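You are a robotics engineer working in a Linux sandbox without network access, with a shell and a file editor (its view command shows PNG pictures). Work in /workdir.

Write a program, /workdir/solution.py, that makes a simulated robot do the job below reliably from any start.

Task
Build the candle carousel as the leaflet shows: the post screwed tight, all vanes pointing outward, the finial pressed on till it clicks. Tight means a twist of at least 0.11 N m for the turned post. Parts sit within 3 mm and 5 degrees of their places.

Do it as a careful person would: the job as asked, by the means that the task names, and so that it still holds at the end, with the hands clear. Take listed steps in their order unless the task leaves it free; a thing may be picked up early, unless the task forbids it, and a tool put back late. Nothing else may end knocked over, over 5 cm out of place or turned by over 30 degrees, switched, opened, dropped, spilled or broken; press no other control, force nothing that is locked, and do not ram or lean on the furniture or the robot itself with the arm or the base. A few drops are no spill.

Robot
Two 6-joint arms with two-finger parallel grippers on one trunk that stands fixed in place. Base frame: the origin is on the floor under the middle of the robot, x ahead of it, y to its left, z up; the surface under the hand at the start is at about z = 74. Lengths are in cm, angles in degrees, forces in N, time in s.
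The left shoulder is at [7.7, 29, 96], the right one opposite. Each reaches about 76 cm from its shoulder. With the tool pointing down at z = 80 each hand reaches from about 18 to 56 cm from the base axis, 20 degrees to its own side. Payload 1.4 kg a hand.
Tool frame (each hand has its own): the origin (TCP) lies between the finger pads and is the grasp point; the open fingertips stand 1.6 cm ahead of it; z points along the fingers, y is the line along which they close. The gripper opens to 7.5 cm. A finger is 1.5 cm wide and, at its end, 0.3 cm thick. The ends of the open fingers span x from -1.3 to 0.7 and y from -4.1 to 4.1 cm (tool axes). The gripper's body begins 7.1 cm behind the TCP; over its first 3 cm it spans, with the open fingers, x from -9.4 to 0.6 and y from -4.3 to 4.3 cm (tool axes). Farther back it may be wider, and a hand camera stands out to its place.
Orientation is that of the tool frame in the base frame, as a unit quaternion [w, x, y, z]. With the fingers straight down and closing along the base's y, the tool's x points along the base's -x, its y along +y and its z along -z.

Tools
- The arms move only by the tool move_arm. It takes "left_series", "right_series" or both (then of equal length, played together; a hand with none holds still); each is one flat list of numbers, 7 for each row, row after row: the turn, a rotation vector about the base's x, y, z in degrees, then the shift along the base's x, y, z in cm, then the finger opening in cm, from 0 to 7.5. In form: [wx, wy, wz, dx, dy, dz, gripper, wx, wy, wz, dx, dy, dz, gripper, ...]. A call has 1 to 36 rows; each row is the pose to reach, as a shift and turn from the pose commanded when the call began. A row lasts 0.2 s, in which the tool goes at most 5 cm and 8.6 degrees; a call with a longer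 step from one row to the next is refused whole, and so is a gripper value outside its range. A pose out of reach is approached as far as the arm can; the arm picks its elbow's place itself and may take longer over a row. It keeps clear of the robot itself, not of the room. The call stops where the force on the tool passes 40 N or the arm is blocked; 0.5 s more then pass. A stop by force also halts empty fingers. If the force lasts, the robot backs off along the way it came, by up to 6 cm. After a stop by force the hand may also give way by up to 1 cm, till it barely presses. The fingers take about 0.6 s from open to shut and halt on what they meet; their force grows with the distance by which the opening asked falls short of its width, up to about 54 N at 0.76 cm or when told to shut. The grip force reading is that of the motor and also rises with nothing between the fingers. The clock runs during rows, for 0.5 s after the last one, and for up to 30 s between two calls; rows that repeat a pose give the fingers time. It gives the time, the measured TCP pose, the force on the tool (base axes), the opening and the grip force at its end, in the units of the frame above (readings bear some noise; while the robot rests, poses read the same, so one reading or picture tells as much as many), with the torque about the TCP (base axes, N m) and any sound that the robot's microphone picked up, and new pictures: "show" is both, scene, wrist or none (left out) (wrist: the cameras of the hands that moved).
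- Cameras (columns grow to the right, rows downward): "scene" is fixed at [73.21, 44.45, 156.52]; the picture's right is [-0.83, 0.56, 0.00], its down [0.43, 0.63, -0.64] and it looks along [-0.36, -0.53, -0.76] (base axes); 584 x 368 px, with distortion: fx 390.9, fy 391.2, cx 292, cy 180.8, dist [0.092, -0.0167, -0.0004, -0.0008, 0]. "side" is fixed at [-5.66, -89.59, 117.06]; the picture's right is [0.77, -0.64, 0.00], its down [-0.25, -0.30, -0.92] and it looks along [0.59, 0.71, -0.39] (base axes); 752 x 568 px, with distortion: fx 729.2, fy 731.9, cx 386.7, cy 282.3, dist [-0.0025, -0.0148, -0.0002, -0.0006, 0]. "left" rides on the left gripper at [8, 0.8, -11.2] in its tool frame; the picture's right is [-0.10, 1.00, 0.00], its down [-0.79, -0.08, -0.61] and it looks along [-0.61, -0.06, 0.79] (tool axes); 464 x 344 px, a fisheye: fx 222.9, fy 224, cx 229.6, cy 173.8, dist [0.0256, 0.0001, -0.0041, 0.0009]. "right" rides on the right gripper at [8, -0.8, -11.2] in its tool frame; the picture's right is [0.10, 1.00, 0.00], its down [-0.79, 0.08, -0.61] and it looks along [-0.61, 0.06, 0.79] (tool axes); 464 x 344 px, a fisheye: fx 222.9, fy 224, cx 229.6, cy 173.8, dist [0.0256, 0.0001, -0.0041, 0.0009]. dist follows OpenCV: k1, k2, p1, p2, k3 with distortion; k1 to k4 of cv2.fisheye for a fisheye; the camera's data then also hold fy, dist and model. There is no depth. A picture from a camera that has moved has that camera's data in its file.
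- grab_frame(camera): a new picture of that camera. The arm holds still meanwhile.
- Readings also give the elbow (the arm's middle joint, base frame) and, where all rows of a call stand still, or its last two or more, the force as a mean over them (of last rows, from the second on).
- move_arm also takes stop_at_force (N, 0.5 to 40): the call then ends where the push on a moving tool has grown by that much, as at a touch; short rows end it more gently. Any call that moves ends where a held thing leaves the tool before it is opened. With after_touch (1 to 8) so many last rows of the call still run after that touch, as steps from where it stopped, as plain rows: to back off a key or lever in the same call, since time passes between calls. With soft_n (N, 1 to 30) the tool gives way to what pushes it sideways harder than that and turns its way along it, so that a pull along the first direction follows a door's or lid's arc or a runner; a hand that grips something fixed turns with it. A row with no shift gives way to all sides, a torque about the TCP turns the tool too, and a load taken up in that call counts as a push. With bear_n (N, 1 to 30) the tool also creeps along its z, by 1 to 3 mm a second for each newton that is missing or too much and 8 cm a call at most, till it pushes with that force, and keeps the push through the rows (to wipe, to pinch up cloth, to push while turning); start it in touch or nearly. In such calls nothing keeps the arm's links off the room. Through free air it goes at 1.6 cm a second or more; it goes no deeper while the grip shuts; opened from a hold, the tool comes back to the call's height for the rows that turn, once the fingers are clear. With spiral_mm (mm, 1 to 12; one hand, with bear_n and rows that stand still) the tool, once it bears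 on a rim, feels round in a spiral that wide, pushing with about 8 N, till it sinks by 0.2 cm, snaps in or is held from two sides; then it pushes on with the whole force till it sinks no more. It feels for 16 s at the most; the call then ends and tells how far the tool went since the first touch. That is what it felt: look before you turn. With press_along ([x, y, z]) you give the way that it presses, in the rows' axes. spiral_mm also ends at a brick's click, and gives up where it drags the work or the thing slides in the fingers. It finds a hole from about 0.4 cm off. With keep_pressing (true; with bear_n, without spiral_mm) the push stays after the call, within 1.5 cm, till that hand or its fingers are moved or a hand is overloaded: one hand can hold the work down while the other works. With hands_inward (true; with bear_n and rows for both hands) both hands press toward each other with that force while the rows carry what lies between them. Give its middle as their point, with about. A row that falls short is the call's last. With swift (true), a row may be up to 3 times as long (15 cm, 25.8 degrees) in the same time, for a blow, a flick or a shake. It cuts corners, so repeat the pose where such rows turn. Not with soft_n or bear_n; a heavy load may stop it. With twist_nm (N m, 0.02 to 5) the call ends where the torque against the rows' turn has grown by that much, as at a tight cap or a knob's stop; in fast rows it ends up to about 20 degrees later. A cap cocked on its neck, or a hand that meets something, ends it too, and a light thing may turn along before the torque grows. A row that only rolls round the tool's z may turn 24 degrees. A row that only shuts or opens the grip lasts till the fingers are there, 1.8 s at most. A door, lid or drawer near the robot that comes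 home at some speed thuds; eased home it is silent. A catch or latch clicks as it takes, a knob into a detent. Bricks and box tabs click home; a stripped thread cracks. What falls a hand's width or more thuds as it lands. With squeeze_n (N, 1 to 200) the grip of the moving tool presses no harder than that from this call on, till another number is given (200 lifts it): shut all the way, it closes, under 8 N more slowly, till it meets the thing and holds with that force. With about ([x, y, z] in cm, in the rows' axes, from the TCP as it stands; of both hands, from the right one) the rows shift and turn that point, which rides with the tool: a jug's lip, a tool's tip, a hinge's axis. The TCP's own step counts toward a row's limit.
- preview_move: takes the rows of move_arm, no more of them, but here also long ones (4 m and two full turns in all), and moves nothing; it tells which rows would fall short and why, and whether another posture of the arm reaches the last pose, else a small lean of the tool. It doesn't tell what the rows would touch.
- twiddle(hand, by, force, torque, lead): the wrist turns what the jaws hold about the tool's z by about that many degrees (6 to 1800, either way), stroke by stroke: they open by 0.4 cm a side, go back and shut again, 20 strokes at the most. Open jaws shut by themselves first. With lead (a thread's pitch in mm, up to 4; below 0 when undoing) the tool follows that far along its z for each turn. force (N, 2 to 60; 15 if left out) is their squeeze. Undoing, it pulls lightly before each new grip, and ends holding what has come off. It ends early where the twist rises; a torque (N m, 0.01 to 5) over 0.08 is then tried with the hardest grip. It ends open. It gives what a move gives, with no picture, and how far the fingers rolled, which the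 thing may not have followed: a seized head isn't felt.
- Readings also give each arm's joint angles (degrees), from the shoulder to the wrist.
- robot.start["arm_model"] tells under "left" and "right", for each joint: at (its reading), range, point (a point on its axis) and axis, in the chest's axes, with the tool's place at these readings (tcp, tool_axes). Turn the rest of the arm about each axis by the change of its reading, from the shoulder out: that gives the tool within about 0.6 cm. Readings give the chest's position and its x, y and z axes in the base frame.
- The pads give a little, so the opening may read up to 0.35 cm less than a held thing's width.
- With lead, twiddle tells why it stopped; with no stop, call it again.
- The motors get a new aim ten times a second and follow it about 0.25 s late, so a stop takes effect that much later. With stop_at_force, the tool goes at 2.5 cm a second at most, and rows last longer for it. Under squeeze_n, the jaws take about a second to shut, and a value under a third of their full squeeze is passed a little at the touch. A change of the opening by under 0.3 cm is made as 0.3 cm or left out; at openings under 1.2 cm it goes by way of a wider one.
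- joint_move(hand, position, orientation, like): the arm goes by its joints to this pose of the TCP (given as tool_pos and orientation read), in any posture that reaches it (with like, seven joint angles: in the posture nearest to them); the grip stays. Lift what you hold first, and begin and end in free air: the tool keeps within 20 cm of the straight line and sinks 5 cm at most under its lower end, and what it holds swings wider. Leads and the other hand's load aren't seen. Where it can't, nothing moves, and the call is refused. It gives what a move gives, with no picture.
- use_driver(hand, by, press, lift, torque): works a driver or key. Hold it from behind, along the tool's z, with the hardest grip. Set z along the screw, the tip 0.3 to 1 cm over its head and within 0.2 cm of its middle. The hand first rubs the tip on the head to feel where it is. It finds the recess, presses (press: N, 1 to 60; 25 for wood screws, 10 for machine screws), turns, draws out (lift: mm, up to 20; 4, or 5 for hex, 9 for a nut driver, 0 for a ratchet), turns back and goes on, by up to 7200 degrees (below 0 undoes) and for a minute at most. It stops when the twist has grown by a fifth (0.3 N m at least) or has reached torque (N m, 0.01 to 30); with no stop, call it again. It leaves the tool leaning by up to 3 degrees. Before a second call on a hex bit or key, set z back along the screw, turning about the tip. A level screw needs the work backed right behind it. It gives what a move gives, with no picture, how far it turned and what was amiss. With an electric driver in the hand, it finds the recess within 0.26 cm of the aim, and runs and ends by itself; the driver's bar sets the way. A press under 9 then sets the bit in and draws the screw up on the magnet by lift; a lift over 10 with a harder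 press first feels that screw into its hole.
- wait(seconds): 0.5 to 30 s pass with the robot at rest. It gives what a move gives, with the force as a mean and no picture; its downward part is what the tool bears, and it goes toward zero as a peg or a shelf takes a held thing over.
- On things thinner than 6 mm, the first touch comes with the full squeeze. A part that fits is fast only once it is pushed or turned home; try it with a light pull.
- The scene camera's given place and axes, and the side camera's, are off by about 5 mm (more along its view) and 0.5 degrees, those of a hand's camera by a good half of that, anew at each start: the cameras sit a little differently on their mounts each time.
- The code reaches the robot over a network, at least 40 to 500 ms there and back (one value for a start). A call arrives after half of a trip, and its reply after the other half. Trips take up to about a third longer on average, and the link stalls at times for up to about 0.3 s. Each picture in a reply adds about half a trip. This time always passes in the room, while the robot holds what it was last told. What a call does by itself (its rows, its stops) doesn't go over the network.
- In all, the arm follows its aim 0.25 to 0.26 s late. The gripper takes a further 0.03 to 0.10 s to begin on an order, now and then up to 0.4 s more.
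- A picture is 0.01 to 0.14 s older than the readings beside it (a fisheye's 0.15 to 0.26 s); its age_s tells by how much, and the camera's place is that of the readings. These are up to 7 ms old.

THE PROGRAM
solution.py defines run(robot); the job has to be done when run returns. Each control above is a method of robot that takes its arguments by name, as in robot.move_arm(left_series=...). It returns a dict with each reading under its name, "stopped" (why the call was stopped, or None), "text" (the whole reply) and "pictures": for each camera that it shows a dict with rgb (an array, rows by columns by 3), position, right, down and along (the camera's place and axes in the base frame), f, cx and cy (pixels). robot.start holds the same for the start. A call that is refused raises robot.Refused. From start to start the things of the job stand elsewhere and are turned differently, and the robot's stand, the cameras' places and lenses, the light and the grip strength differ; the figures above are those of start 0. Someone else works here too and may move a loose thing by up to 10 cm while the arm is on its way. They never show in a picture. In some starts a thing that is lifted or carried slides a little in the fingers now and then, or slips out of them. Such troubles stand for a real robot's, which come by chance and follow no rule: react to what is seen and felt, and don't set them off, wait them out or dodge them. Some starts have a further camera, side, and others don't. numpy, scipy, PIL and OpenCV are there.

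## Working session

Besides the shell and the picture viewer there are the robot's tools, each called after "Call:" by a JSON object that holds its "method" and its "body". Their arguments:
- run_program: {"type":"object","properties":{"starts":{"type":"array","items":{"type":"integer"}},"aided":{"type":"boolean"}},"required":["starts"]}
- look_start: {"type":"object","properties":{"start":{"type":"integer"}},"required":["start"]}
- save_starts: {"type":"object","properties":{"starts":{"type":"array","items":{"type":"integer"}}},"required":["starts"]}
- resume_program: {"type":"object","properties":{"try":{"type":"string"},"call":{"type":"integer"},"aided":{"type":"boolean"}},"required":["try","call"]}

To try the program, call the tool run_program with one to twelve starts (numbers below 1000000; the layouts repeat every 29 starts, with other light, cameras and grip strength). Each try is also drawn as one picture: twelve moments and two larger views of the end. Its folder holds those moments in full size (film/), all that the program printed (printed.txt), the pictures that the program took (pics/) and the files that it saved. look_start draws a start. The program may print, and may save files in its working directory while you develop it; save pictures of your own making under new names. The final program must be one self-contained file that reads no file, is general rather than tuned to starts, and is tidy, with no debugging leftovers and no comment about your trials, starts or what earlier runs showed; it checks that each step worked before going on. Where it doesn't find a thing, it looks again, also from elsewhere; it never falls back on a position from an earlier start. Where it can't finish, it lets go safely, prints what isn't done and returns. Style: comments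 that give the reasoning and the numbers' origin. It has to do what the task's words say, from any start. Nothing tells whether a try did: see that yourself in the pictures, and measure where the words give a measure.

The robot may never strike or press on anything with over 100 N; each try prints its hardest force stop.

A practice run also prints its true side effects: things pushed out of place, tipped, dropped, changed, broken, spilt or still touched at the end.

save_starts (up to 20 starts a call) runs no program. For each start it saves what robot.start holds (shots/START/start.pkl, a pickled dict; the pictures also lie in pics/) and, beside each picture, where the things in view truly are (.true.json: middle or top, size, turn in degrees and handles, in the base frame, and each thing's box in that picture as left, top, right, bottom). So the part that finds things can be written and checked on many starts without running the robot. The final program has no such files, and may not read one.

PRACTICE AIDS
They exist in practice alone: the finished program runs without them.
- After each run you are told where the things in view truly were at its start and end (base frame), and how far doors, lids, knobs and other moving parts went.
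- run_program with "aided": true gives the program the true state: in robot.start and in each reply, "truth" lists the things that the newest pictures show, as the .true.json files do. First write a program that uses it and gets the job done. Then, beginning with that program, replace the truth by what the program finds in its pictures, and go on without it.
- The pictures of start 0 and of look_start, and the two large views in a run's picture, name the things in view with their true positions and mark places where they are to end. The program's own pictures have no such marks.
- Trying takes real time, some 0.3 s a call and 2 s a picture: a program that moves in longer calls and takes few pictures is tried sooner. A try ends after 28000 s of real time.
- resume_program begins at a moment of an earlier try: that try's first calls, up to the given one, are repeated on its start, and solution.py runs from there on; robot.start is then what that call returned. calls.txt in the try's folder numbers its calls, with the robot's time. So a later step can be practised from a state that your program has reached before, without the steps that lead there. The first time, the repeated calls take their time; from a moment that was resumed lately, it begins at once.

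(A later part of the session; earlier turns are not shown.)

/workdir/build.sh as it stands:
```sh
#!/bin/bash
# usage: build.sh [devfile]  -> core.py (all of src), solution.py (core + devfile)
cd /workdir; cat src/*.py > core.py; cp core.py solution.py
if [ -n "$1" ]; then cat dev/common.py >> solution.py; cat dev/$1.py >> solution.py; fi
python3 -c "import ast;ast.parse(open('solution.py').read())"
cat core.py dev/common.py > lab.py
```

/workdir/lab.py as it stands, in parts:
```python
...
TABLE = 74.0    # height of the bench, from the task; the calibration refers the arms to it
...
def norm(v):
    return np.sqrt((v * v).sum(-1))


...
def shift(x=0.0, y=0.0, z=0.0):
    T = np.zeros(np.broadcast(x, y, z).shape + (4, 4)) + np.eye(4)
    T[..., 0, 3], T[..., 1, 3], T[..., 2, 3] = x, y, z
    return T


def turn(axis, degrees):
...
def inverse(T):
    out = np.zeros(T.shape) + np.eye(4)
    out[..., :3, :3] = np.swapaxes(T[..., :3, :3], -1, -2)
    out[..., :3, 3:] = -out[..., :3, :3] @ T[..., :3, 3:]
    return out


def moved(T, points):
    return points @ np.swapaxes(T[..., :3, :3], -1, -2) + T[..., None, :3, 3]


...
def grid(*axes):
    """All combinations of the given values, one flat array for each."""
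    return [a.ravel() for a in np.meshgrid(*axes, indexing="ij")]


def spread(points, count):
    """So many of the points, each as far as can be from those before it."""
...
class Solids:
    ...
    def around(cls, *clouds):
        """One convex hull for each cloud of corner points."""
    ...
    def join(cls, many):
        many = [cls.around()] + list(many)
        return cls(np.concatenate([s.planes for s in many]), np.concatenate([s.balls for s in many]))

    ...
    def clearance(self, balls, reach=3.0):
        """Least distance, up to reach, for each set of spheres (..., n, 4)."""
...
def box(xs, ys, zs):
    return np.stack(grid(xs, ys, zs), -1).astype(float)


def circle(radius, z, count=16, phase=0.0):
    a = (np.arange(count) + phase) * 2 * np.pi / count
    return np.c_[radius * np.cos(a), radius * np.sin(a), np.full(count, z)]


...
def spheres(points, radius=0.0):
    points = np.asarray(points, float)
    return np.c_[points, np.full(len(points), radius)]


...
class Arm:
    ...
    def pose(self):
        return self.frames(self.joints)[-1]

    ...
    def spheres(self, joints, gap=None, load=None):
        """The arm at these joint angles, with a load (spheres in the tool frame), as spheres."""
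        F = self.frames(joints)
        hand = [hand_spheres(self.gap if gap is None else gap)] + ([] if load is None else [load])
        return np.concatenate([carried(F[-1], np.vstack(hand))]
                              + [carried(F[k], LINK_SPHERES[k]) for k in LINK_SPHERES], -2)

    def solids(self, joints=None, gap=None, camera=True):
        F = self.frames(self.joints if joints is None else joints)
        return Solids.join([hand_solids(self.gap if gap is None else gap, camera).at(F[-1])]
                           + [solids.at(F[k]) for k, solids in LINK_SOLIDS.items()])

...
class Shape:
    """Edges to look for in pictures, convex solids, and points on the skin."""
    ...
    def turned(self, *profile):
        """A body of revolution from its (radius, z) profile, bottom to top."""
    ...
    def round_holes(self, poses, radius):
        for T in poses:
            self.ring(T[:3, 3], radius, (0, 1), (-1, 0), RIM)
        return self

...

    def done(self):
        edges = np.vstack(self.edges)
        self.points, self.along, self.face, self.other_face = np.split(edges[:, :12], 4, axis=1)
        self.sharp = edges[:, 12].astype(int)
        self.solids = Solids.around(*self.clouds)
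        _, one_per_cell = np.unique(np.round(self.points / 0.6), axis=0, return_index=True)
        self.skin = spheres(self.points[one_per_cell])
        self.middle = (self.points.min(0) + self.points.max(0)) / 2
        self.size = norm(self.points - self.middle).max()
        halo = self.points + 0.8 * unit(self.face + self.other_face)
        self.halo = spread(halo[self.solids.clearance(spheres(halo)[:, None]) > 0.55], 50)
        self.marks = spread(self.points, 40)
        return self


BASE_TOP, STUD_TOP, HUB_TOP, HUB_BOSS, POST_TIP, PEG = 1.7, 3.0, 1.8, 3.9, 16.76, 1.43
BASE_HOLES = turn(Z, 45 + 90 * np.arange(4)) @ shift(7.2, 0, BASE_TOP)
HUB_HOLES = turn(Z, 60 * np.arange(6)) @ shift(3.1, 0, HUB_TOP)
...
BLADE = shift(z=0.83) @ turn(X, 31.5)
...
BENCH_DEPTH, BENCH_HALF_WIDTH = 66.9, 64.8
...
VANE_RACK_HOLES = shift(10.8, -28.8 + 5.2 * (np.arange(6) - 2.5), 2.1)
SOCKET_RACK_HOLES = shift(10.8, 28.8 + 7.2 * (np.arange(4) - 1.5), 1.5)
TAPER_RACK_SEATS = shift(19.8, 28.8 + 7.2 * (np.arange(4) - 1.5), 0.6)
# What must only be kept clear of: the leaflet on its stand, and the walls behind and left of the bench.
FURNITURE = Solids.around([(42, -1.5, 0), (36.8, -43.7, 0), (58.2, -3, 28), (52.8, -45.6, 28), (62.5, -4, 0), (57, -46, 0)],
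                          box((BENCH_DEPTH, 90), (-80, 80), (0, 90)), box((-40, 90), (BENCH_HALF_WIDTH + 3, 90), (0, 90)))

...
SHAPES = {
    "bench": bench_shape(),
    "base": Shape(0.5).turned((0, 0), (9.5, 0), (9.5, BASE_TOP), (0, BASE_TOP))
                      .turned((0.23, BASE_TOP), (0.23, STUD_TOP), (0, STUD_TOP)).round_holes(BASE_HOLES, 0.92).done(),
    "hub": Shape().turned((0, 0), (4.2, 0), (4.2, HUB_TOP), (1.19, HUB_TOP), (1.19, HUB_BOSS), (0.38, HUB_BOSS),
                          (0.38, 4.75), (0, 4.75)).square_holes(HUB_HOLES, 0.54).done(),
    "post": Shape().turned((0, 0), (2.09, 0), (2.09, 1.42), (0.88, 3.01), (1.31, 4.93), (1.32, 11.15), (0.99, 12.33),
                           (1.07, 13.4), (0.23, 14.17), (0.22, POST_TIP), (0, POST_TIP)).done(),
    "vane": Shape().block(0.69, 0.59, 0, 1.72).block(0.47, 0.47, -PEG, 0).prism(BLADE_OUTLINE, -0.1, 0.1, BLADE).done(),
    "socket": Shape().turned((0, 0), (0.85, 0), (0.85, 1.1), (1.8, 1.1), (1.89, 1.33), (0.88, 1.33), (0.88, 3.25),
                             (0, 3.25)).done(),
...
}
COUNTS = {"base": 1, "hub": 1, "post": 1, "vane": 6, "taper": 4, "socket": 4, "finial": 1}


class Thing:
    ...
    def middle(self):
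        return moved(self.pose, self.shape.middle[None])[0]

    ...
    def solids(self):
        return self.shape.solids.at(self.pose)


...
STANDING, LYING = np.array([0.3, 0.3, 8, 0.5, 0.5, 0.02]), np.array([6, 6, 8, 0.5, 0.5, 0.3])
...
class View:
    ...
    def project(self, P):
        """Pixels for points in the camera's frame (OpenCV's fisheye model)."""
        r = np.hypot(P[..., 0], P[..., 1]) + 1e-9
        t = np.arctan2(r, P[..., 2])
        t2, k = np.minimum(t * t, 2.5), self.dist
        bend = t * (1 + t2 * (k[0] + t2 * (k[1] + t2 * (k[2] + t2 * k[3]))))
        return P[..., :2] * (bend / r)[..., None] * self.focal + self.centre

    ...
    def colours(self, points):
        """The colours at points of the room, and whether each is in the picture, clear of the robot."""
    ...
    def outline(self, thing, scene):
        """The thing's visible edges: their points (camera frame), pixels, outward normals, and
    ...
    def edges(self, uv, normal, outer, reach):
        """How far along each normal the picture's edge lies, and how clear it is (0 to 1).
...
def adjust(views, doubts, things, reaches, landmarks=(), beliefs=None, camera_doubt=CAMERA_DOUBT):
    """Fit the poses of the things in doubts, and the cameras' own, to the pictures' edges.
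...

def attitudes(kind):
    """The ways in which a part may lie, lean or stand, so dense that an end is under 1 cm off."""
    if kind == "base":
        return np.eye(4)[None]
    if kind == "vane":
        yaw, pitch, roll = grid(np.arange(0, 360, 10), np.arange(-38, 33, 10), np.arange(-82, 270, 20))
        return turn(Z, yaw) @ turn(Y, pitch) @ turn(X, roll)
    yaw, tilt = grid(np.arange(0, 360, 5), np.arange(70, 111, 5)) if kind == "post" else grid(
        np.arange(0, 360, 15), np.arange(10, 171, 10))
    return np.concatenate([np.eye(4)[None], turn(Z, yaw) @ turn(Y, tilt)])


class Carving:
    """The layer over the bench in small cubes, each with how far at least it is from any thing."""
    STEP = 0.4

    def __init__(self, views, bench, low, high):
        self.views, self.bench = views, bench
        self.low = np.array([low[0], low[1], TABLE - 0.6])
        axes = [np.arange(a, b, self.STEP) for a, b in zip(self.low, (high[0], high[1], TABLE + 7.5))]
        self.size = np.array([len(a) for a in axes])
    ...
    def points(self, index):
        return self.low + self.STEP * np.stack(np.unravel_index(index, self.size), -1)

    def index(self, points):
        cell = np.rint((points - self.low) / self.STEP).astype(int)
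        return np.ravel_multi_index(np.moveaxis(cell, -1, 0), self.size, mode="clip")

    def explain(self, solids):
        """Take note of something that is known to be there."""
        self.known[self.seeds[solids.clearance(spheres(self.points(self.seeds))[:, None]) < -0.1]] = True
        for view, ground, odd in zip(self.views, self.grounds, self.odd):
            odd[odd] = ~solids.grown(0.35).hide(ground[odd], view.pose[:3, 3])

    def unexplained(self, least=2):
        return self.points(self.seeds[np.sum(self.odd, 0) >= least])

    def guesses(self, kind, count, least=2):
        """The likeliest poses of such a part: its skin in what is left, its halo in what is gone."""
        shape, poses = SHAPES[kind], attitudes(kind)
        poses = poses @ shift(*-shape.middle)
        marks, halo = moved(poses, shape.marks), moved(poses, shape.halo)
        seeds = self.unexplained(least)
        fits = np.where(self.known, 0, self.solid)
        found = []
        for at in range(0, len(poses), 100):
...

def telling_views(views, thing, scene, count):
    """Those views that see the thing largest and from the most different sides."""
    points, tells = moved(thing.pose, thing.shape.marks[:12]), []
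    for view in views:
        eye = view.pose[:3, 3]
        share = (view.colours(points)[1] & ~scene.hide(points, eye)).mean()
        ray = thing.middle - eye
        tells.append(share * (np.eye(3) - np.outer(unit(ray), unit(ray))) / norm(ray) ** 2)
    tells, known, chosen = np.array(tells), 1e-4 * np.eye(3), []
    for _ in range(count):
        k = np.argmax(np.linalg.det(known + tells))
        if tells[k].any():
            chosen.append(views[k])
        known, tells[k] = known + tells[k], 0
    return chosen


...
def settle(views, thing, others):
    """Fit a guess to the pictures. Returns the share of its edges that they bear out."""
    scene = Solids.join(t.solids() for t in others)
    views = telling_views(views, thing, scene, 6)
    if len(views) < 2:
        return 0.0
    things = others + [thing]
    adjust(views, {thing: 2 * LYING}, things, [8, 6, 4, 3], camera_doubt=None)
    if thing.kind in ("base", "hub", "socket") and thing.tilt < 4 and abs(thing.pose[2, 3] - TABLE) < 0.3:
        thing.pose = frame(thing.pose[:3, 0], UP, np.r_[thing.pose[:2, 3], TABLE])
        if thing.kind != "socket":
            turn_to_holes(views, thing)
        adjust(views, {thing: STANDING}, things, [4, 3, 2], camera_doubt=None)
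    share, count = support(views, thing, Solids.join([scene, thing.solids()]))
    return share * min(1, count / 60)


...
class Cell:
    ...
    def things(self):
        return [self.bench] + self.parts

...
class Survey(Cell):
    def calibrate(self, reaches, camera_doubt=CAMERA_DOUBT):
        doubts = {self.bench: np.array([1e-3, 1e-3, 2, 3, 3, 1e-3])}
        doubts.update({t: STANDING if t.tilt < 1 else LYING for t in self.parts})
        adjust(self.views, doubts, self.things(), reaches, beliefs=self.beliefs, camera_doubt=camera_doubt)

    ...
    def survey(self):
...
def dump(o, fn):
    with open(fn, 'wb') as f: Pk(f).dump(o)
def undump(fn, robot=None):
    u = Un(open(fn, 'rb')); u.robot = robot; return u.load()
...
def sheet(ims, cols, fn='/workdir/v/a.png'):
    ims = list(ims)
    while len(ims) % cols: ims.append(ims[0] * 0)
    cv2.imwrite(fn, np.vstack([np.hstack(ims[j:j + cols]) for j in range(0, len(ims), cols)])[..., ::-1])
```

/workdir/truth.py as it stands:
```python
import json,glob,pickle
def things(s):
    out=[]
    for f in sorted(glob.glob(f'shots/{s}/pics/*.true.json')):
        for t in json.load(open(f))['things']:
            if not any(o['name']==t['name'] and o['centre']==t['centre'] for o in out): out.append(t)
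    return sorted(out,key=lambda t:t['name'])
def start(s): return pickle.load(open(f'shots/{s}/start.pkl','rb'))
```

```bash
cd /workdir && cat >> dev/common.py <<'E'
def crop(view, t, things, cm=3.5, size=300, draw=True):
    P = moved(inverse(view.pose), t.middle[None]); u, v = view.project(P)[0]; h = cm * view.focal[0] / norm(P[0]); z = size / (2 * h)
    M = np.array([[z, 0, size / 2 - z * u], [0, z, size / 2 - z * v]]); im = cv2.warpAffine(view.image, M, (size, size), flags=cv2.INTER_CUBIC)
    im = (255 * (im / 255.) ** .75).astype(np.uint8); scene = Solids.join(o.solids() for o in things)
    for o in (things if draw == 'all' else [t] if draw else []):
        for p in view.outline(o, scene)[1]:
            q = M @ np.r_[p, 1]
            if 0 <= q[0] < size and 0 <= q[1] < size: cv2.circle(im, (int(q[0] * 16), int(q[1] * 16)), 16, (0, 255, 0), -1, cv2.LINE_AA, 4)
    return im
E
./build.sh survey; python3 - <<'E'
from lab import *
c=undump('v/det0.pkl'); ims=[]
c1=undump('runs/012_start1/survey.pkl')
def best(views,t,n): 
    vs=[v for v in views if v.colours(moved(t.pose,t.shape.marks))[1].all()]
    return sorted(vs,key=lambda v:norm(v.pose[:3,3]-t.middle))[:n]
L=[]
for kind,T in (('socket',shift(47.4,9.1,74)),('socket',shift(48.2,19.1,74)),('taper',shift(41.0,17.0,74.6)),('finial',shift(40.7,-11.4,75)@turn(Z,-20)@turn(Y,100)@shift(z=-2))):
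    t=Thing(kind,T)
    if kind=='finial':
        cv=Carving(c1.views,c1.bench,(35,-18),(47,-5)); t.pose=cv.guesses('finial',1)[0][1]
    print(settle(c1.views,t,[c1.bench]),t.tilt)
    ims+=[crop(v,t,[t],cm=4 if kind=='taper' else 3) for v in best(c1.views,t,6)]
sheet(ims,6)
E
```

```text
0.5372752323983381 5.175141235211961
0.5796396498772356 0.22636855122047408
0.7830855912997196 0.23084937385334392
0.6293682604522486 102.4852325447934
```

View /workdir/v/a.png

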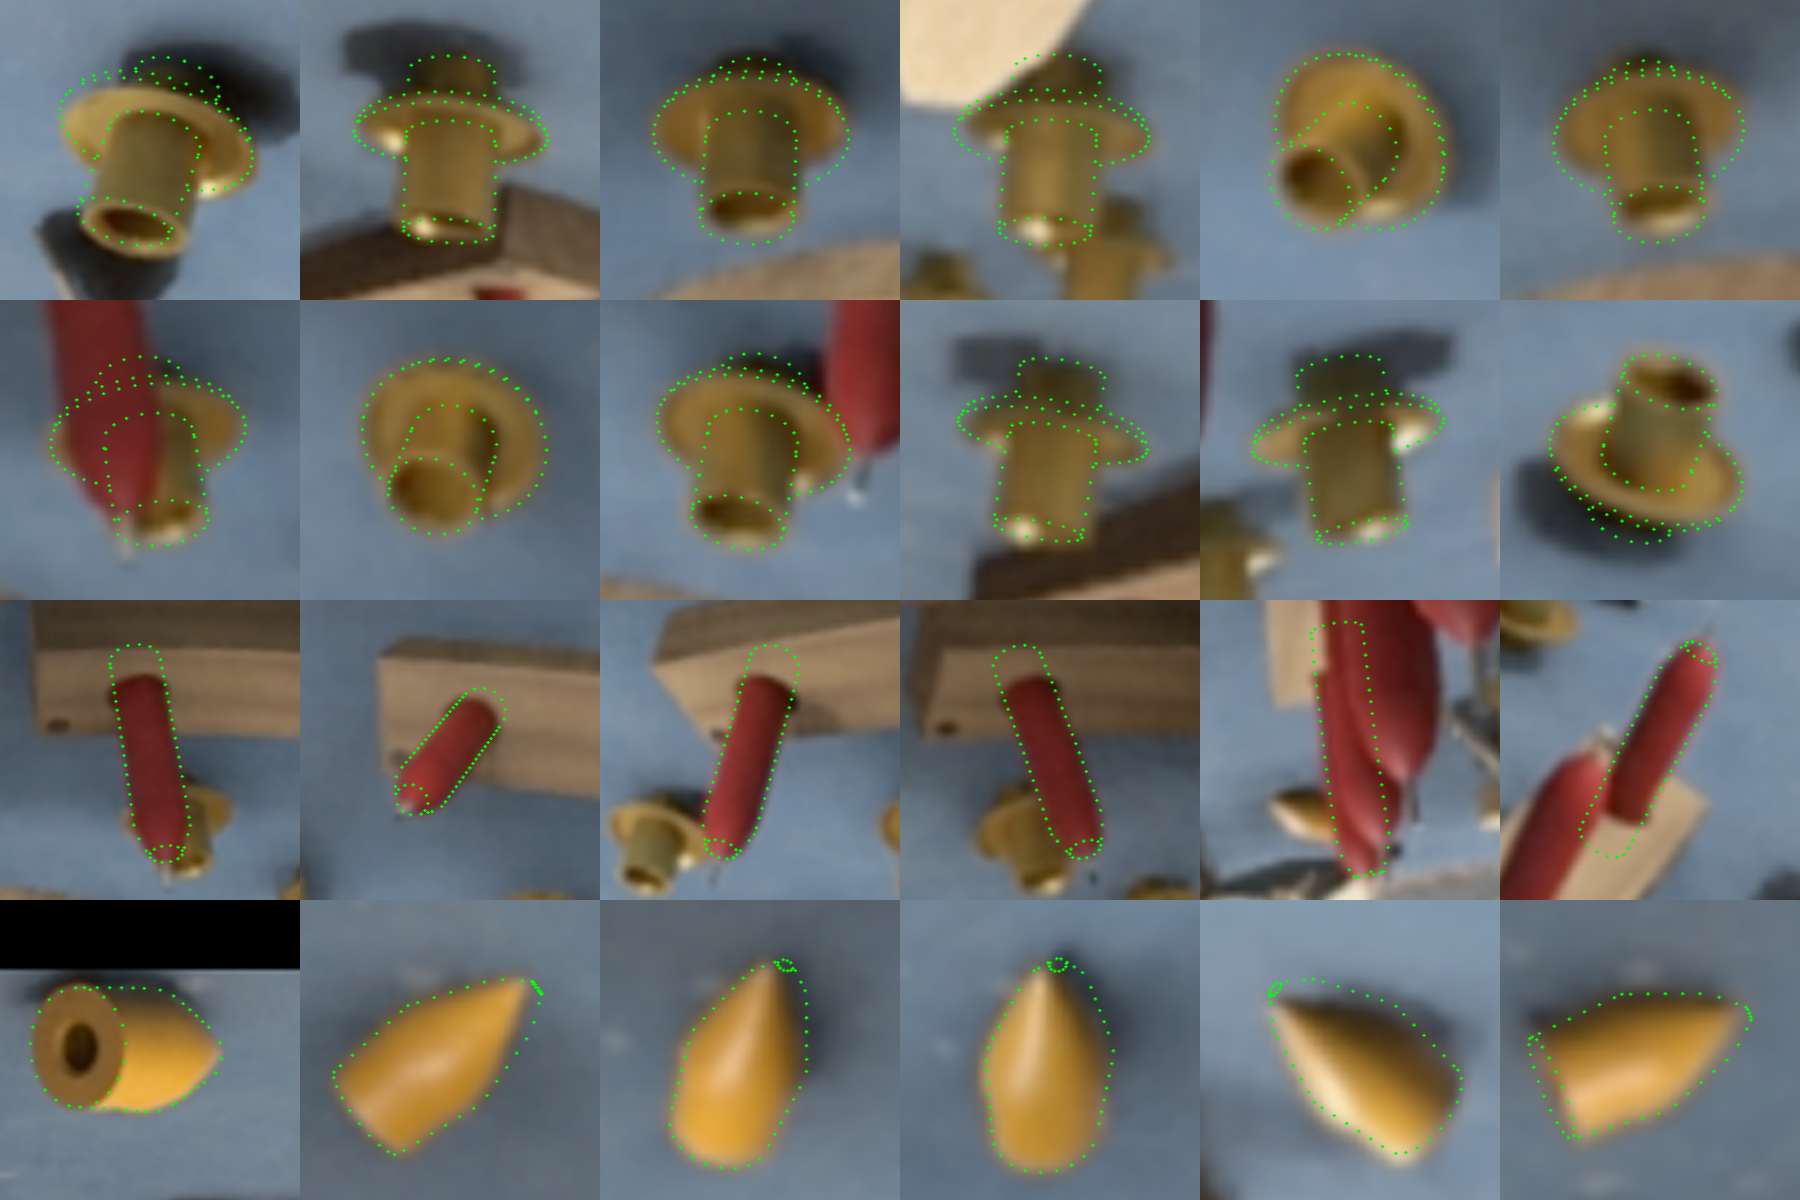

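```bash
cd /workdir && cat > shapefit.py <<'E'
from lab import *
def score(items,shape):
    tot=n=0
    for views,t,others in items:
        t.shape=shape; scene=Solids.join([others,t.solids()])
        for v in views:
            P,uv,nn,outer=v.outline(t,scene)
            if len(P)<5: continue
            off,clear,_=v.edges(uv,nn,outer,3)
            w=20/norm(P).mean()
            tot+=w*(np.minimum(clear*2,1)*np.exp(-.5*(off/.7)**2)).mean(); n+=w
    return tot/n
def fit(items,make,p,refit,steps=(.08,.04,.02,.01),free=None):
    p=np.array(p,float)
    for st in steps:
        for rep in range(2):
            sh=make(p)
            for views,t,others in items:
                t.shape=sh; refit(views,t)
            best=score(items,sh)
            for i in free or range(len(p)):
                for d in (st,-st):
                    ok=False
                    while True:
                        q=p.copy(); q[i]+=d; sc=score(items,make(q))
                        if sc<=best+1e-4: break
                        p,best,ok=q,sc,True
                    if ok: break
        print(st,round(best,3),p,flush=True)
    return p
if __name__=='__main__':
    c1=undump('runs/012_start1/survey.pkl'); c0=undump('v/det0.pkl'); c2=undump('v/det1.pkl')
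    def near(views,t,n=6):
        vs=[v for v in views if v.colours(moved(t.pose,t.shape.marks))[1].all()]
        return sorted(vs,key=lambda v:norm(v.pose[:3,3]-t.middle))[:n]
    def local(views,t,doubt):
        adjust(views,{t:doubt},[t],[3,2],camera_doubt=np.array([.15,.15,.01,.01,.01,.01]))
    none=Solids.around()
    if sys.argv[1]=='socket':
        items=[]
        for c,xy in ((c1,(47.4,9.1)),(c1,(54.5,26.2)),(c0,(30.3,-2.6)),(c0,(30.3,-10.3)),(c0,(63,5.4))):
            t=Thing('socket',shift(*xy,74)); import copy; vs=[copy.copy(v) for v in near(c.views,t,5)]; adjust(vs,{t:STANDING},[t],[6,4,3],camera_doubt=None); items.append((vs,t,none))
        make=lambda p:Shape().turned((0,0),(p[0],0),(p[0],p[1]),(p[2],p[3]),(p[2],p[4]),(p[5],p[6]),(p[5],p[7]),(0,p[7])).round_holes([shift(z=p[7])],p[8]).done()
        fit(items,make,[.85,1.1,1.85,1.25,1.35,.88,1.33,3.25,.7],lambda v,t:local(v,t,STANDING))
        sheet([crop(v,t,[t],cm=2.6) for vs,t,_ in items for v in vs[:3]],5)
    else:
        items=[]
        for c,lo in ((c1,(35,-18)),(c2,(35,-18)),(c0,(24,-48))):
            cv=Carving(c.views,c.bench,lo,np.add(lo,12)); t=Thing('finial',cv.guesses('finial',1)[0][1]); settle(c.views,t,[c.bench]); items.append((near(c.views,t,7),t,none))
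        make=lambda p:Shape().turned((0,0),(p[0],0),(p[1],.8),(p[2],1.6),(p[3],2.4),(p[4],3.3),(.08,p[5]),(0,p[5])).done()
        fit(items,make,[1.03,1.1,1.15,1.0,.6,4.2],lambda v,t:local(v,t,LYING))
        print([(t.tilt,t.pose[2,3]) for _,t,_ in items])
        sheet([crop(v,t,[t],cm=2.8) for vs,t,_ in items for v in vs[:5]],5,'v/b.png')
E
(python3 shapefit.py socket > v/s.txt &  python3 shapefit.py finial > v/f.txt; wait); cat v/s.txt v/f.txt; python3 -c "
import cv2,numpy as np
cv2.imwrite('v/a.png',np.vstack([cv2.imread('v/a.png')[:600],cv2.imread('v/b.png')[:600]]))"
```

```text
0.08 0.687 [0.85 1.18 1.85 1.25 1.35 0.88 1.25 3.25 0.86]
0.04 0.696 [0.85 1.18 1.85 1.25 1.31 0.88 1.17 3.25 0.82]
0.02 0.701 [0.85 1.18 1.85 1.25 1.31 0.9  1.17 3.25 0.82]
0.01 0.711 [0.85 1.18 1.85 1.25 1.31 0.89 1.17 3.25 0.83]
0.08 0.652 [1.03 1.02 1.15 0.92 0.6  3.8 ]
0.04 0.666 [1.03 1.06 1.15 0.88 0.6  3.8 ]
0.02 0.683 [1.03 1.06 1.13 0.86 0.58 3.8 ]
0.01 0.689 [1.06 1.07 1.13 0.87 0.58 3.8 ]
[(np.float64(101.38810090846465), np.float64(75.47055845830624)), (np.float64(99.85318892782122), np.float64(75.40287961436391)), (np.float64(102.1094259774647), np.float64(75.4871258183027))]
```

View /workdir/v/a.png

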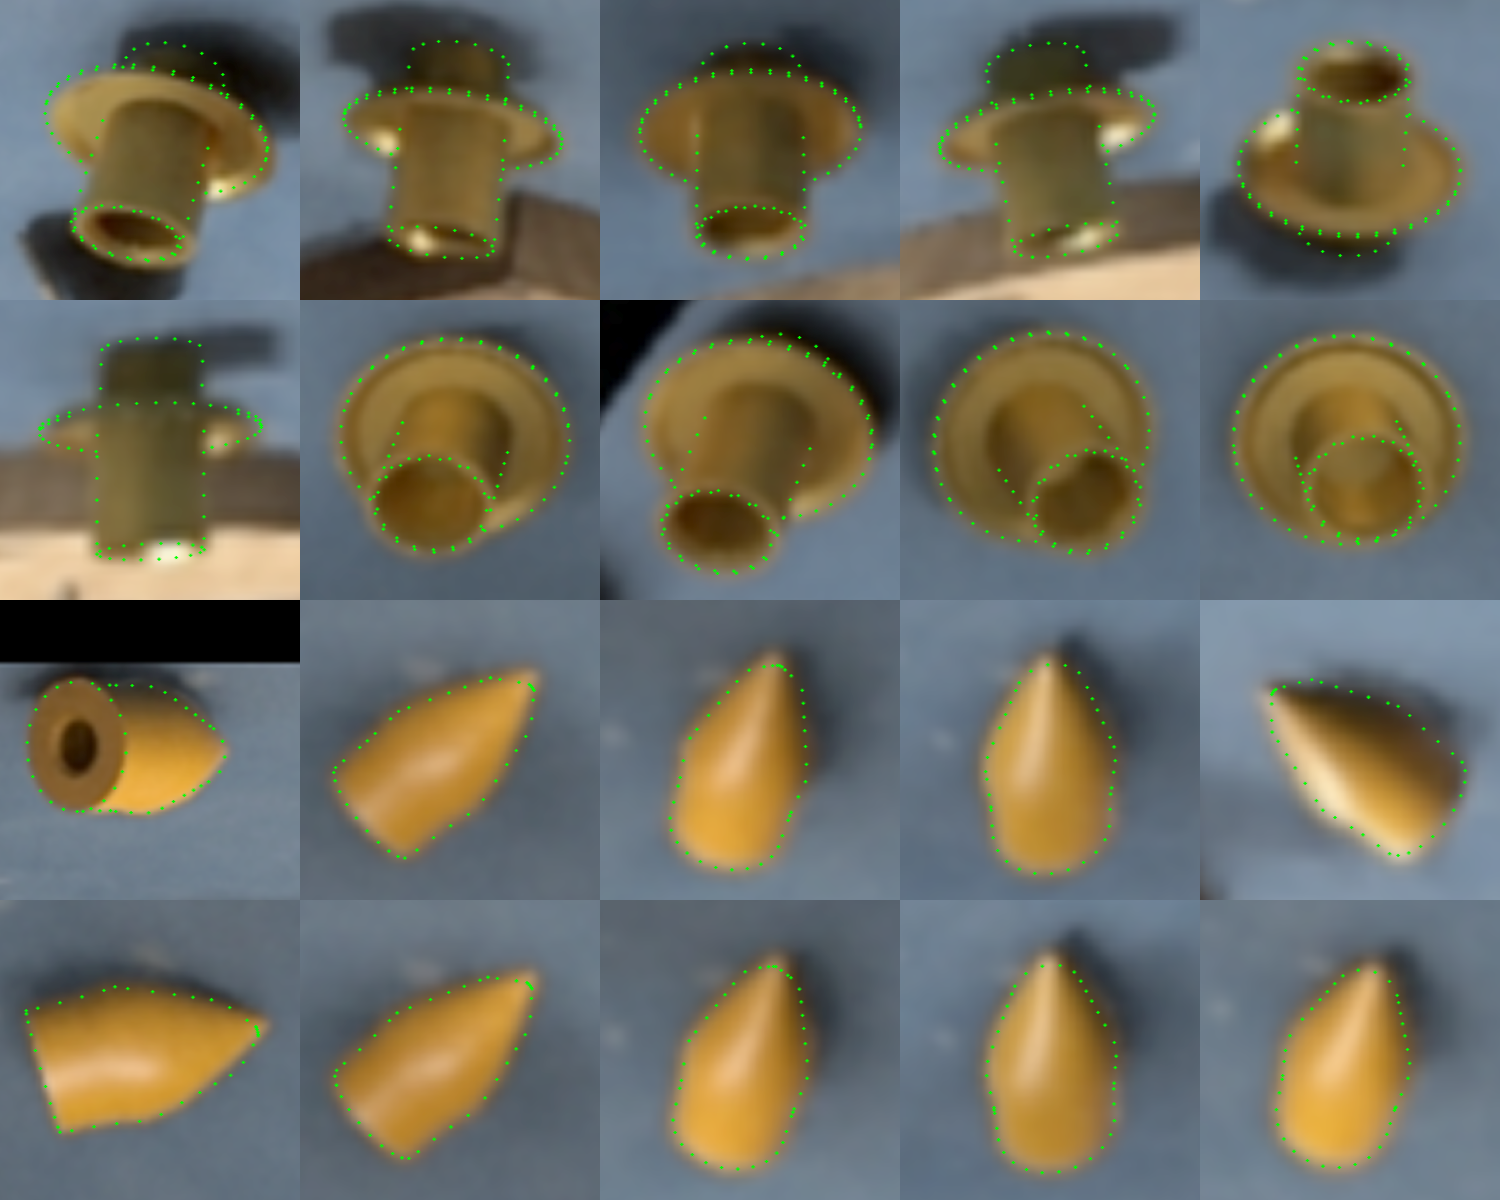

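```bash
cd /workdir && python3 - <<'E'
s=open('src/40_shapes.py').read()
a=s.index('    "socket": Shape()'); b=s.index('}\nCOUNTS')
s=s[:a]+'''    "socket": Shape().turned((0, 0), (0.85, 0), (0.85, DISH), (1.75, DISH), (1.87, 1.32), (0.88, 1.2), (0.88, 3.05),
                             (0.93, CUP_TOP), (0, CUP_TOP)).round_holes([shift(z=CUP_TOP)], 0.78).done(),
    "taper": Shape().turned((0, 0), (0.68, 0), (0.68, 5.3), (0.5, 5.85), (0.1, 6.35), (0, 6.35)).done(),
    "finial": Shape().turned((0, 0), (1.05, 0), (1.1, 0.8), (1.14, 1.5), (0.93, 2.3), (0.52, 3.3), (0.06, 4.0),
                             (0, 4.0)).done(),
'''+s[b:]
s=s.replace("BASE_HOLES = turn","DISH, CUP_TOP = 1.12, 3.25\nBASE_HOLES = turn",1)
s=s.replace("""# What must only be kept clear of: the leaflet on its stand, and the walls behind and left of the bench.""","""# What must only be kept clear of: the leaflet on its stand, the goods along the bench's back, and
# the walls behind and left of the bench.""")
s=s.replace("""box((BENCH_DEPTH, 90), (-80, 80), (0, 90)), box((-40""","""box((54, 70), (-70, 70), (0, 13)), box((BENCH_DEPTH, 90), (-80, 80), (0, 90)),
                          box((-40""")
s=s.replace("""COUNTS = {"base": 1, "hub": 1, "post": 1, "vane": 6, "taper": 4, "socket": 4, "finial": 1}
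""","""COUNTS = {"base": 1, "hub": 1, "post": 1, "taper": 4, "socket": 4, "finial": 1, "vane": 6}
# How parts come to lie on the bench top, as the pictures show them.
LIES = {"vane": shift(z=0.69) @ turn(Y, -8) @ turn(X, -82.5), "post": shift(z=2.08) @ turn(Y, 95),
        "finial": shift(z=1.45) @ turn(Y, 101), "taper": shift(z=0.68) @ turn(Y, 90)}
""")
open('src/40_shapes.py','w').write(s)

s=open('src/55_search.py').read()
a=s.index('def attitudes'); b=s.index('class Carving')
s=s[:a]+'''def attitudes(kind, usual):
    """The usual ways for a part to rest, or all ways to lean; so dense that an end is under 1 cm off."""
    if kind == "base" or usual:
        stands = np.eye(4)[None][:kind in ("base", "hub", "socket", "finial")]
        return np.concatenate([stands] + ([turn(Z, np.arange(0, 360, 5)) @ LIES[kind]] if kind in LIES else []))
    if kind == "vane":
        yaw, pitch, roll = grid(np.arange(0, 360, 10), np.arange(-38, 33, 10), np.arange(-82, 270, 20))
        return turn(Z, yaw) @ turn(Y, pitch) @ turn(X, roll)
    if kind == "post":
        yaw, tilt = grid(np.arange(0, 360, 5), np.arange(70, 111, 5))
    else:
        yaw, tilt = grid(np.arange(0, 360, 15), np.arange(10, 171, 10))
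    return turn(Z, yaw) @ turn(Y, tilt)


'''+s[b:]
a=s.index('    def guesses'); b=s.index('def telling_views')
s=s[:a]+'''    def guesses(self, kind, count, usual):
        """The likeliest poses of such a part: its skin in what is left, its halo in what is gone."""
        shape, poses, seeds = SHAPES[kind], attitudes(kind, usual), self.unexplained()
        poses[:, :3, 3] = -poses[:, :3, :3] @ shape.middle
        marks, halo = moved(poses, shape.marks), moved(poses, shape.halo)
        fits, found = np.where(self.known, 0, self.solid), []
        for at in range(0, len(poses), 100):
            lift = seeds[:, 2] - TABLE + marks[at:at + 100, :, 2].min(1)[:, None]
            i, j = np.nonzero((lift > -0.35) & (lift < (0.35 if usual else 2.4)))
            i += at
            for mark in range(8):
                keep = self.far[self.index(seeds[j] + marks[i, mark])] < 0.7
                i, j = i[keep], j[keep]
            i, j = (a[::1 + len(i) // 10000] for a in (i, j))
            score = (fits[self.index(seeds[j, None] + marks[i])].mean(1)
                     - 0.6 * fits[self.index(seeds[j, None] + halo[i])].mean(1))
            found.append(np.c_[score, i, j][np.argsort(-score)[:3000]])
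        found = np.vstack(found)
        i, j = found[np.argsort(-found[:, 0]), 1:].astype(int).T
        poses = shift(*seeds[j].T) @ poses[i]
        ends = moved(poses, shape.marks[:6] if kind == "vane" else np.outer([0, 2], shape.middle))
        out = []
        while len(poses) and len(out) < count:
            out.append(poses[0])
            other = norm(ends - ends[0]).max(1) > 1.6
            poses, ends = poses[other], ends[other]
        return out

    def allows(self, thing):
        marks = moved(thing.pose, thing.shape.marks)
        inside = ((marks > self.low) & (marks < self.low + self.STEP * self.size)).all(1)
        return inside.any() and np.mean(self.far[self.index(marks[inside])] < 0.6) > 0.85


'''+s[b:]
s=s.replace("""    def unexplained(self, least=2):
        return self.points(self.seeds[np.sum(self.odd, 0) >= least])
""","""    def unexplained(self, least=2):
        return self.points(self.seeds[np.sum(self.odd, 0) >= least])
""")
s+='''

def overlaps(thing, others):
    """Whether a guess lies for a good part inside something known."""
    inner = spheres(moved(thing.pose, thing.shape.marks))[:, None]
    return np.mean(Solids.join(t.solids() for t in others).clearance(inner) < 0.1) > 0.45


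def find_parts(views, bench, known, low, high):
    """The parts that are not among the known ones, as far as these views show them between two corners."""
    carving, found, doubtful = Carving(views, bench, low, high), [], []
    for thing in known:
        carving.explain(thing.solids())
    seats = {"taper": bench.pose @ TAPER_RACK_SEATS, "vane": bench.pose @ VANE_RACK_HOLES,
             "socket": bench.pose @ SOCKET_RACK_HOLES @ shift(z=-DISH)}
    # A vane or taper that is turned end over end about its middle looks much the same.
    twins = {"vane": BLADE @ turn(X, 180) @ inverse(BLADE), "taper": shift(z=6) @ turn(X, 180)}

    def missing(kind):
        return COUNTS[kind] - sum(t.kind == kind for t in known + found)

    def take(thing):
        found.append(thing)
        carving.explain(thing.solids())

    for usual in (True, False):
        for kind in filter(missing, COUNTS):
            for pose in list(seats.get(kind, ())) * usual + carving.guesses(kind, 3 * missing(kind) + 5, usual):
                tries = [Thing(kind, pose)]
                if not missing(kind) or overlaps(tries[0], known + found) or not carving.allows(tries[0]):
                    continue
                shares = [settle(views, tries[0], [bench] + known + found)]
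                if kind in twins and shares[0] > 0.35:
                    tries.append(Thing(kind, tries[0].pose @ twins[kind]))
                    shares.append(settle(views, tries[1], [bench] + known + found) - 0.03 * usual)
                if max(shares) > 0.66:
                    take(tries[np.argmax(shares)])
                else:
                    doubtful.append((max(shares), tries[np.argmax(shares)]))
                tries[np.argmax(shares)].share = max(shares)
    for share, thing in sorted(doubtful, key=lambda pair: -pair[0]):
        if share > 0.48 and missing(thing.kind) and not overlaps(thing, known + found):
            take(thing)
    find_parts.rest = [(round(a, 2), t.kind) for a, t in sorted(doubtful, key=lambda pair: -pair[0]) if not overlaps(t, known + found)][:3]
    return found, carving.unexplained(max(2, len(views) // 4))
'''
s=s.replace("""    if thing.kind in ("base", "hub", "socket") and thing.tilt < 4 and abs(thing.pose[2, 3] - TABLE) < 0.3:
""","""    if upright or thing.kind in ("base", "hub") and thing.tilt < 4 and abs(thing.pose[2, 3] - TABLE) < 0.3:
""").replace("""    adjust(views, {thing: 2 * LYING}, things, [8, 6, 4, 3], camera_doubt=None)
""","""    upright = thing.tilt < 1 and thing.pose[2, 3] < TABLE + 0.36
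    adjust(views, {thing: 2 * (STANDING if upright else LYING)}, things, [8, 6, 4, 3], camera_doubt=None)
""").replace("""        if thing.kind != "socket":
            turn_to""","""        if thing.kind in ("base", "hub"):
            turn_to""")
open('src/55_search.py','w').write(s)
E
./build.sh survey; cat > t10.py <<'E'
from lab import *
import truth,glob
def kind_of(n): return 'base' if 'base' in n else 'hub' if 'hub' in n else 'taper' if 'taper' in n else 'socket' if 'socket' in n else 'vane' if 'vane' in n else None
def compare(c,s):
    th=truth.things(s%29); out=[]; off=None
    tp=[t for t in c.parts if t.kind=='taper']
    off=np.mean([t['centre'] for t in th if 'taper' in t['name']],0)[:2]-c.bench.pose[:2,3]-(19.8,28.8)
    for t in c.parts:
        cand=[o for o in th if kind_of(o['name'])==t.kind]
        txt=f"{t.kind[:3]}{getattr(t,'share',0):.2f}"
        if cand:
            o=min(cand,key=lambda o:norm(np.array(o['centre'][:2])-off-t.middle[:2])); d=norm(np.array(o['centre'][:2])-off-t.middle[:2])
            if d>.5 or abs(o['tilt']-t.tilt)>5: txt+=f"!d{d:.1f}t{t.tilt:.0f}/{o['tilt']}"
        else: txt+=f"t{t.tilt:.0f}"
        out.append(txt)
    return ' '.join(out)
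if __name__=='__main__':
  for s in map(int,sys.argv[1:]):
    c=undump(sorted(glob.glob(f'runs/*_start{s}/survey.pkl'))[-1]); t0=time.time(); b=c.bench.pose[:2,3]
    c.parts,rest=find_parts(c.views,c.bench,[],b+(-9,-64),b+(55,64))
    print(s,len(c.parts),'t',round(time.time()-t0),len(rest),compare(c,s),find_parts.rest,flush=True)
    dump(c,f'v/det{s}.pkl')
E
export OMP_NUM_THREADS=1; (python3 t10.py 0 1 3 > v/s.txt & python3 t10.py 4 5 8 > v/f.txt; wait); cat v/s.txt v/f.txt
```

```text
0 18 t 15 1983 bas0.89 hub0.83 tap0.76 tap0.78 tap0.83 tap0.79 soc0.71 soc0.70 soc0.67 soc0.70 fin0.83t102 van0.83 van0.78 van0.76 van0.89 van0.66 pos0.70t95 van0.86 [(np.float64(0.65), 'socket'), (np.float64(0.29), 'vane'), (np.float64(0.28), 'vane')]
1 18 t 9 654 bas0.73 hub0.83 pos0.76t95 tap0.80 tap0.83 tap0.83 tap0.84 fin0.73t101 van0.89 van0.87 van0.88 van0.81 van0.70 van0.70 soc0.65 soc0.63 soc0.59 soc0.57 [(np.float64(0.36), 'socket'), (np.float64(0.35), 'socket'), (np.float64(0.34), 'finial')]
3 18 t 12 3784 bas0.90!d0.6t0/0 hub0.83!d0.8t0/0 tap0.82!d0.8t0/0 tap0.80!d0.9t1/0 tap0.78!d1.1t0/0 tap0.75!d1.2t0/0 soc0.69!d1.0t0/0 soc0.68!d0.5t0/0 soc0.70!d0.8t0/0 fin0.72t101 van0.87!d1.2t3/2 van0.79!d1.3t82/82 van0.79 van0.71!d0.9t82/82 van0.76!d1.1t82/82 van0.72!d0.8t83/82 soc0.64!d1.2t0/0 pos0.64t95 [(np.float64(0.51), 'vane'), (np.float64(0.43), 'finial'), (np.float64(0.41), 'socket')]
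4 18 t 20 4695 bas0.84 hub0.80 tap0.86 tap0.88 tap0.85 tap0.84 soc0.69 fin0.69t102 van0.81 van0.79 van0.82 van0.86 van0.78 soc0.68 pos0.64t88 soc0.63 soc0.60 van0.57 [(np.float64(0.4), 'vane'), (np.float64(0.34), 'socket'), (np.float64(0.34), 'socket')]
5 17 t 9 4650 bas0.89 hub0.77 tap0.85 tap0.80 tap0.82 tap0.80!d0.5t1/0 soc0.70 soc0.67 soc0.74 soc0.72!d0.6t0/0 fin0.75t100 van0.86 van0.83 van0.71!d0.6t82/82 van0.81!d0.5t83/82 van0.70!d1.5t96/82 van0.88!d0.5t83/82 [(np.float64(0.58), 'vane'), (np.float64(0.47), 'vane'), (np.float64(0.37), 'vane')]
8 17 t 10 5453 bas0.78 hub0.86 tap0.79 tap0.72 tap0.84 tap0.84 soc0.68 soc0.69 fin0.78t101 van0.82 van0.71 van0.73 van0.76 van0.68 van0.74 soc0.64 soc0.61 [(np.float64(0.42), 'vane'), (np.float64(0.38), 'post'), (np.float64(0.38), 'socket')]
```

```bash
cd /workdir && cat > t11.py <<'E'
from lab import *
ims=[]
for s in (5,8):
    c=undump(f'v/det{s}.pkl'); b=c.bench.pose[:2,3]
    cv=Carving(c.views,c.bench,b+(-9,-64),b+(55,64))
    for t in c.parts: cv.explain(t.solids())
    for usual in (True,False):
      for T in cv.guesses('post',4,usual):
        t=Thing('post',T); a=cv.allows(t); ov=overlaps(t,c.parts); m=t.middle; sh=settle(c.views,t,c.things()); print(s,usual,m,a,ov,round(sh,2),t.middle,round(t.tilt))
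        if usual and len(ims)<(4 if s==5 else 8): ims+=[crop(v,t,c.things()+[t],cm=11,size=400) for v in telling_views(c.views,t,c.bench.solids(),4)]
sheet(ims,4)
E
python3 t11.py
```

```text
5 True [30.18 45.78 75.4 ] True False 0.15 [30.42 47.63 74.63] 90
5 True [30.18 11.38 75.4 ] True False 0.07 [30.76 10.89 74.96] 94
5 True [30.18 46.18 75.4 ] True False 0.12 [29.96 46.97 75.17] 97
5 True [46.58 -3.02 75.4 ] True False 0.2 [46.3  -2.85 75.82] 94
5 False [38.58 18.58 78.2 ] True False 0.36 [39.76 18.06 76.95] 75
5 False [39.38 18.18 77.4 ] True False 0.36 [40.33 18.01 76.33] 80
5 False [39.38 18.58 77.4 ] True False 0.35 [40.   18.37 76.65] 90
5 False [38.98 19.78 77.4 ] True False 0.36 [40.11 19.91 76.48] 90
8 True [31.06 44.22 75.4 ] True False 0.14 [31.56 44.57 75.35] 90
8 True [31.06 48.22 75.4 ] True False 0.09 [32.04 48.58 75.85] 105
8 True [31.06 47.42 75.4 ] True False 0.11 [31.88 47.26 74.24] 82
8 True [31.06 50.22 75.4 ] False False 0.08 [30.7  49.51 75.92] 103
8 False [59.06 55.02 77.4 ] True False 0.38 [58.82 55.02 77.42] 82
8 False [64.26 31.82 77.  ] True False 0.12 [64.48 31.53 76.75] 96
8 False [67.86 29.02 77.  ] True False 0.21 [68.13 28.32 76.94] 99
8 False [67.46 29.82 77.  ] True False 0.17 [67.08 29.73 76.73] 99
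```

View /workdir/v/a.png

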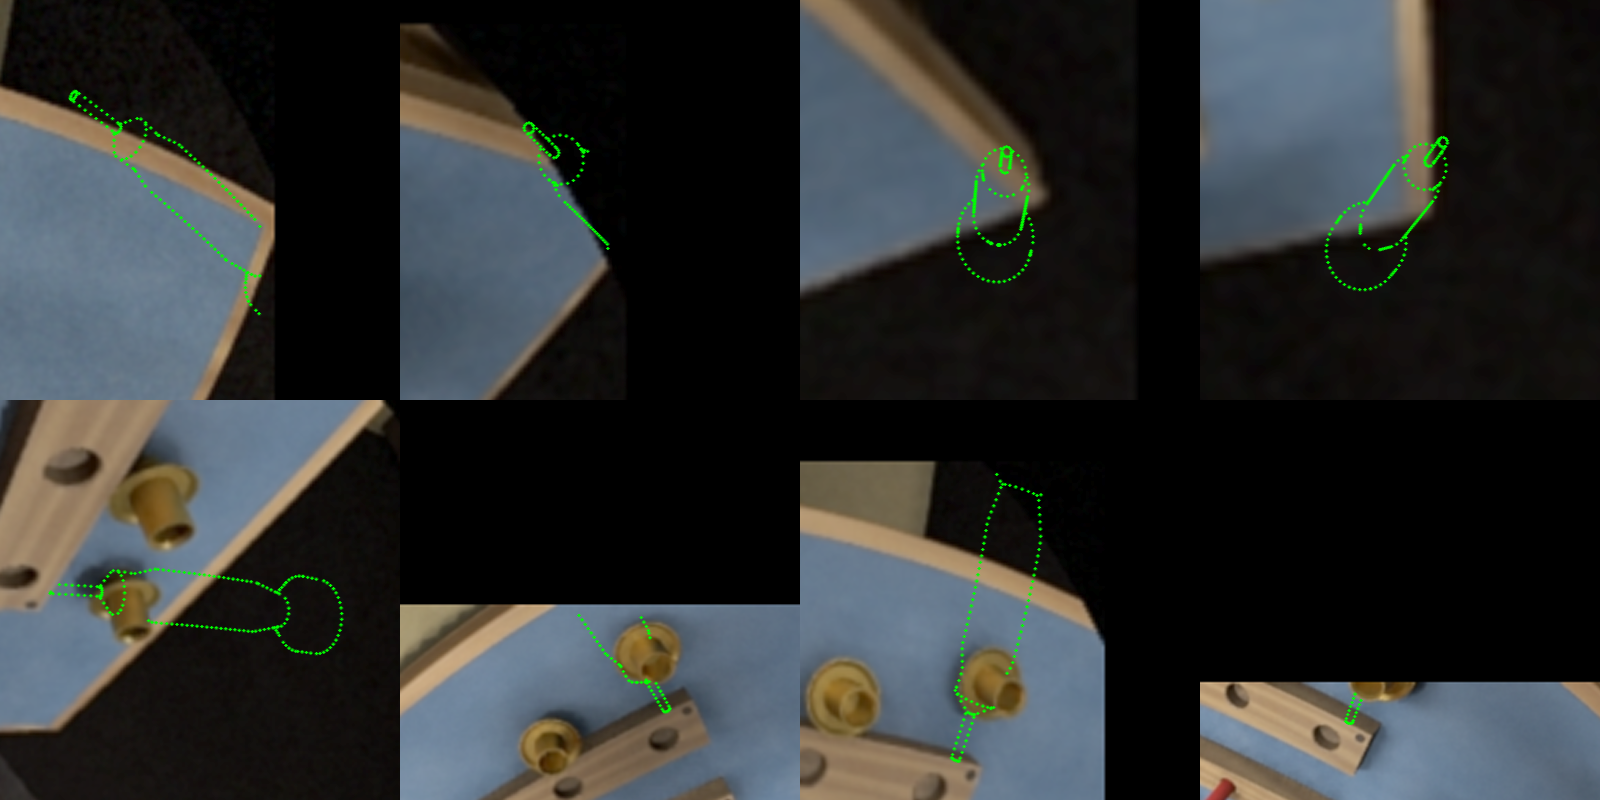

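```bash
cd /workdir && python3 - <<'E'
s=open('src/40_shapes.py').read()
s=s.replace("    def done(self):\n","    def done(self, steel_from=np.inf):\n")
s=s.replace("""        self.marks = spread(self.points, 40)
""","""        self.marks = spread(self.points[self.points[:, 2] < steel_from], 40)     # steel mirrors the mat
""")
s=s.replace(""".round_holes(BASE_HOLES, 0.92).done(),""",""".round_holes(BASE_HOLES, 0.92).done(1.8),""")
s=s.replace("""(0, POST_TIP)).done(),""","""(0, POST_TIP)).done(14),""")
open('src/40_shapes.py','w').write(s)
s=open('src/55_search.py').read()
s=s.replace("""        fits, found = np.where(self.known, 0, self.solid), []
""","""        fits, odd, found = np.where(self.known, 0, self.solid), np.zeros(self.size), []
        odd.flat[self.seeds] = np.minimum(np.sum(self.odd, 0) / 4, 1)
        explains = fits * (0.4 + 0.6 * ndimage.maximum_filter(odd, 3).ravel())
""")
s=s.replace("""            score = (fits[self.index(seeds[j, None] + marks[i])].mean(1)""","""            score = (explains[self.index(seeds[j, None] + marks[i])].mean(1)""")
open('src/55_search.py','w').write(s)
s=open('src/70_survey.py').read()
s=s.replace("np.array([1e-3, 1e-3, 2, 3, 3, 1e-3])","np.array([1e-3, 1e-3, 0.5, 3, 3, 1e-3])")
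open('src/70_survey.py','w').write(s)
E
./build.sh survey; export OMP_NUM_THREADS=1; (python3 t10.py 0 1 4 > v/s.txt & python3 t10.py 5 8 > v/f.txt; wait); cat v/s.txt v/f.txt; python3 - <<'E'
from lab import *
ims=[]
for s in (5,4,8):
    c=undump(f'v/det{s}.pkl')
    for t in c.parts:
        if (t.kind=='vane' and (t.share<.6 or t.tilt>90)) or (t.kind=='post' and s==8):
            ims+=[crop(v,t,c.things(),cm=6 if t.kind=='vane' else 10,size=300) for v in telling_views(c.views,t,c.bench.solids(),6)]
sheet(ims,6)
E
```

```text
0 18 t 10 2624 bas0.89 hub0.85 tap0.76 tap0.78 tap0.83 tap0.79 soc0.69 soc0.71 soc0.67 soc0.68 fin0.82t102 van0.83 van0.78 van0.76 van0.89 van0.87 van0.78 pos0.68t95 [(np.float64(0.66), 'vane'), (np.float64(0.63), 'vane'), (np.float64(0.38), 'vane')]
1 18 t 9 652 bas0.73 hub0.83 pos0.76t95 tap0.80 tap0.83 tap0.83 tap0.84 fin0.72t102 van0.89 van0.87 van0.88 van0.81 van0.70 van0.70 soc0.65 soc0.63 soc0.58 soc0.57 [(np.float64(0.37), 'socket'), (np.float64(0.35), 'socket'), (np.float64(0.35), 'socket')]
4 18 t 18 4706 bas0.84 hub0.80 tap0.86 tap0.88 tap0.85 tap0.84 soc0.69 fin0.69t102 van0.81 van0.79 van0.86 van0.82 van0.78 pos0.65t88 soc0.63 soc0.63!d0.2t1/6 soc0.61 van0.58 [(np.float64(0.42), 'socket'), (np.float64(0.41), 'socket'), (np.float64(0.4), 'socket')]
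5 18 t 12 1231 bas0.89 hub0.77 tap0.85 tap0.80 tap0.82 tap0.80!d0.5t1/0 soc0.70 soc0.74 soc0.69 soc0.74!d0.6t0/0 fin0.76t101 van0.86 van0.83 van0.81!d0.5t83/82 van0.71!d0.6t82/82 van0.70!d1.5t97/82 pos0.66t95 van0.58!d0.6t83/82 [(np.float64(0.45), 'vane'), (np.float64(0.39), 'vane'), (np.float64(0.37), 'vane')]
8 18 t 9 2200 bas0.78 hub0.86 pos0.74t95 tap0.79 tap0.72 tap0.84 tap0.84 soc0.70 soc0.69 soc0.67 fin0.78t102 van0.82 van0.71 van0.73 van0.76 van0.68 van0.75 soc0.64 [(np.float64(0.61), 'socket'), (np.float64(0.61), 'socket'), (np.float64(0.45), 'socket')]
```

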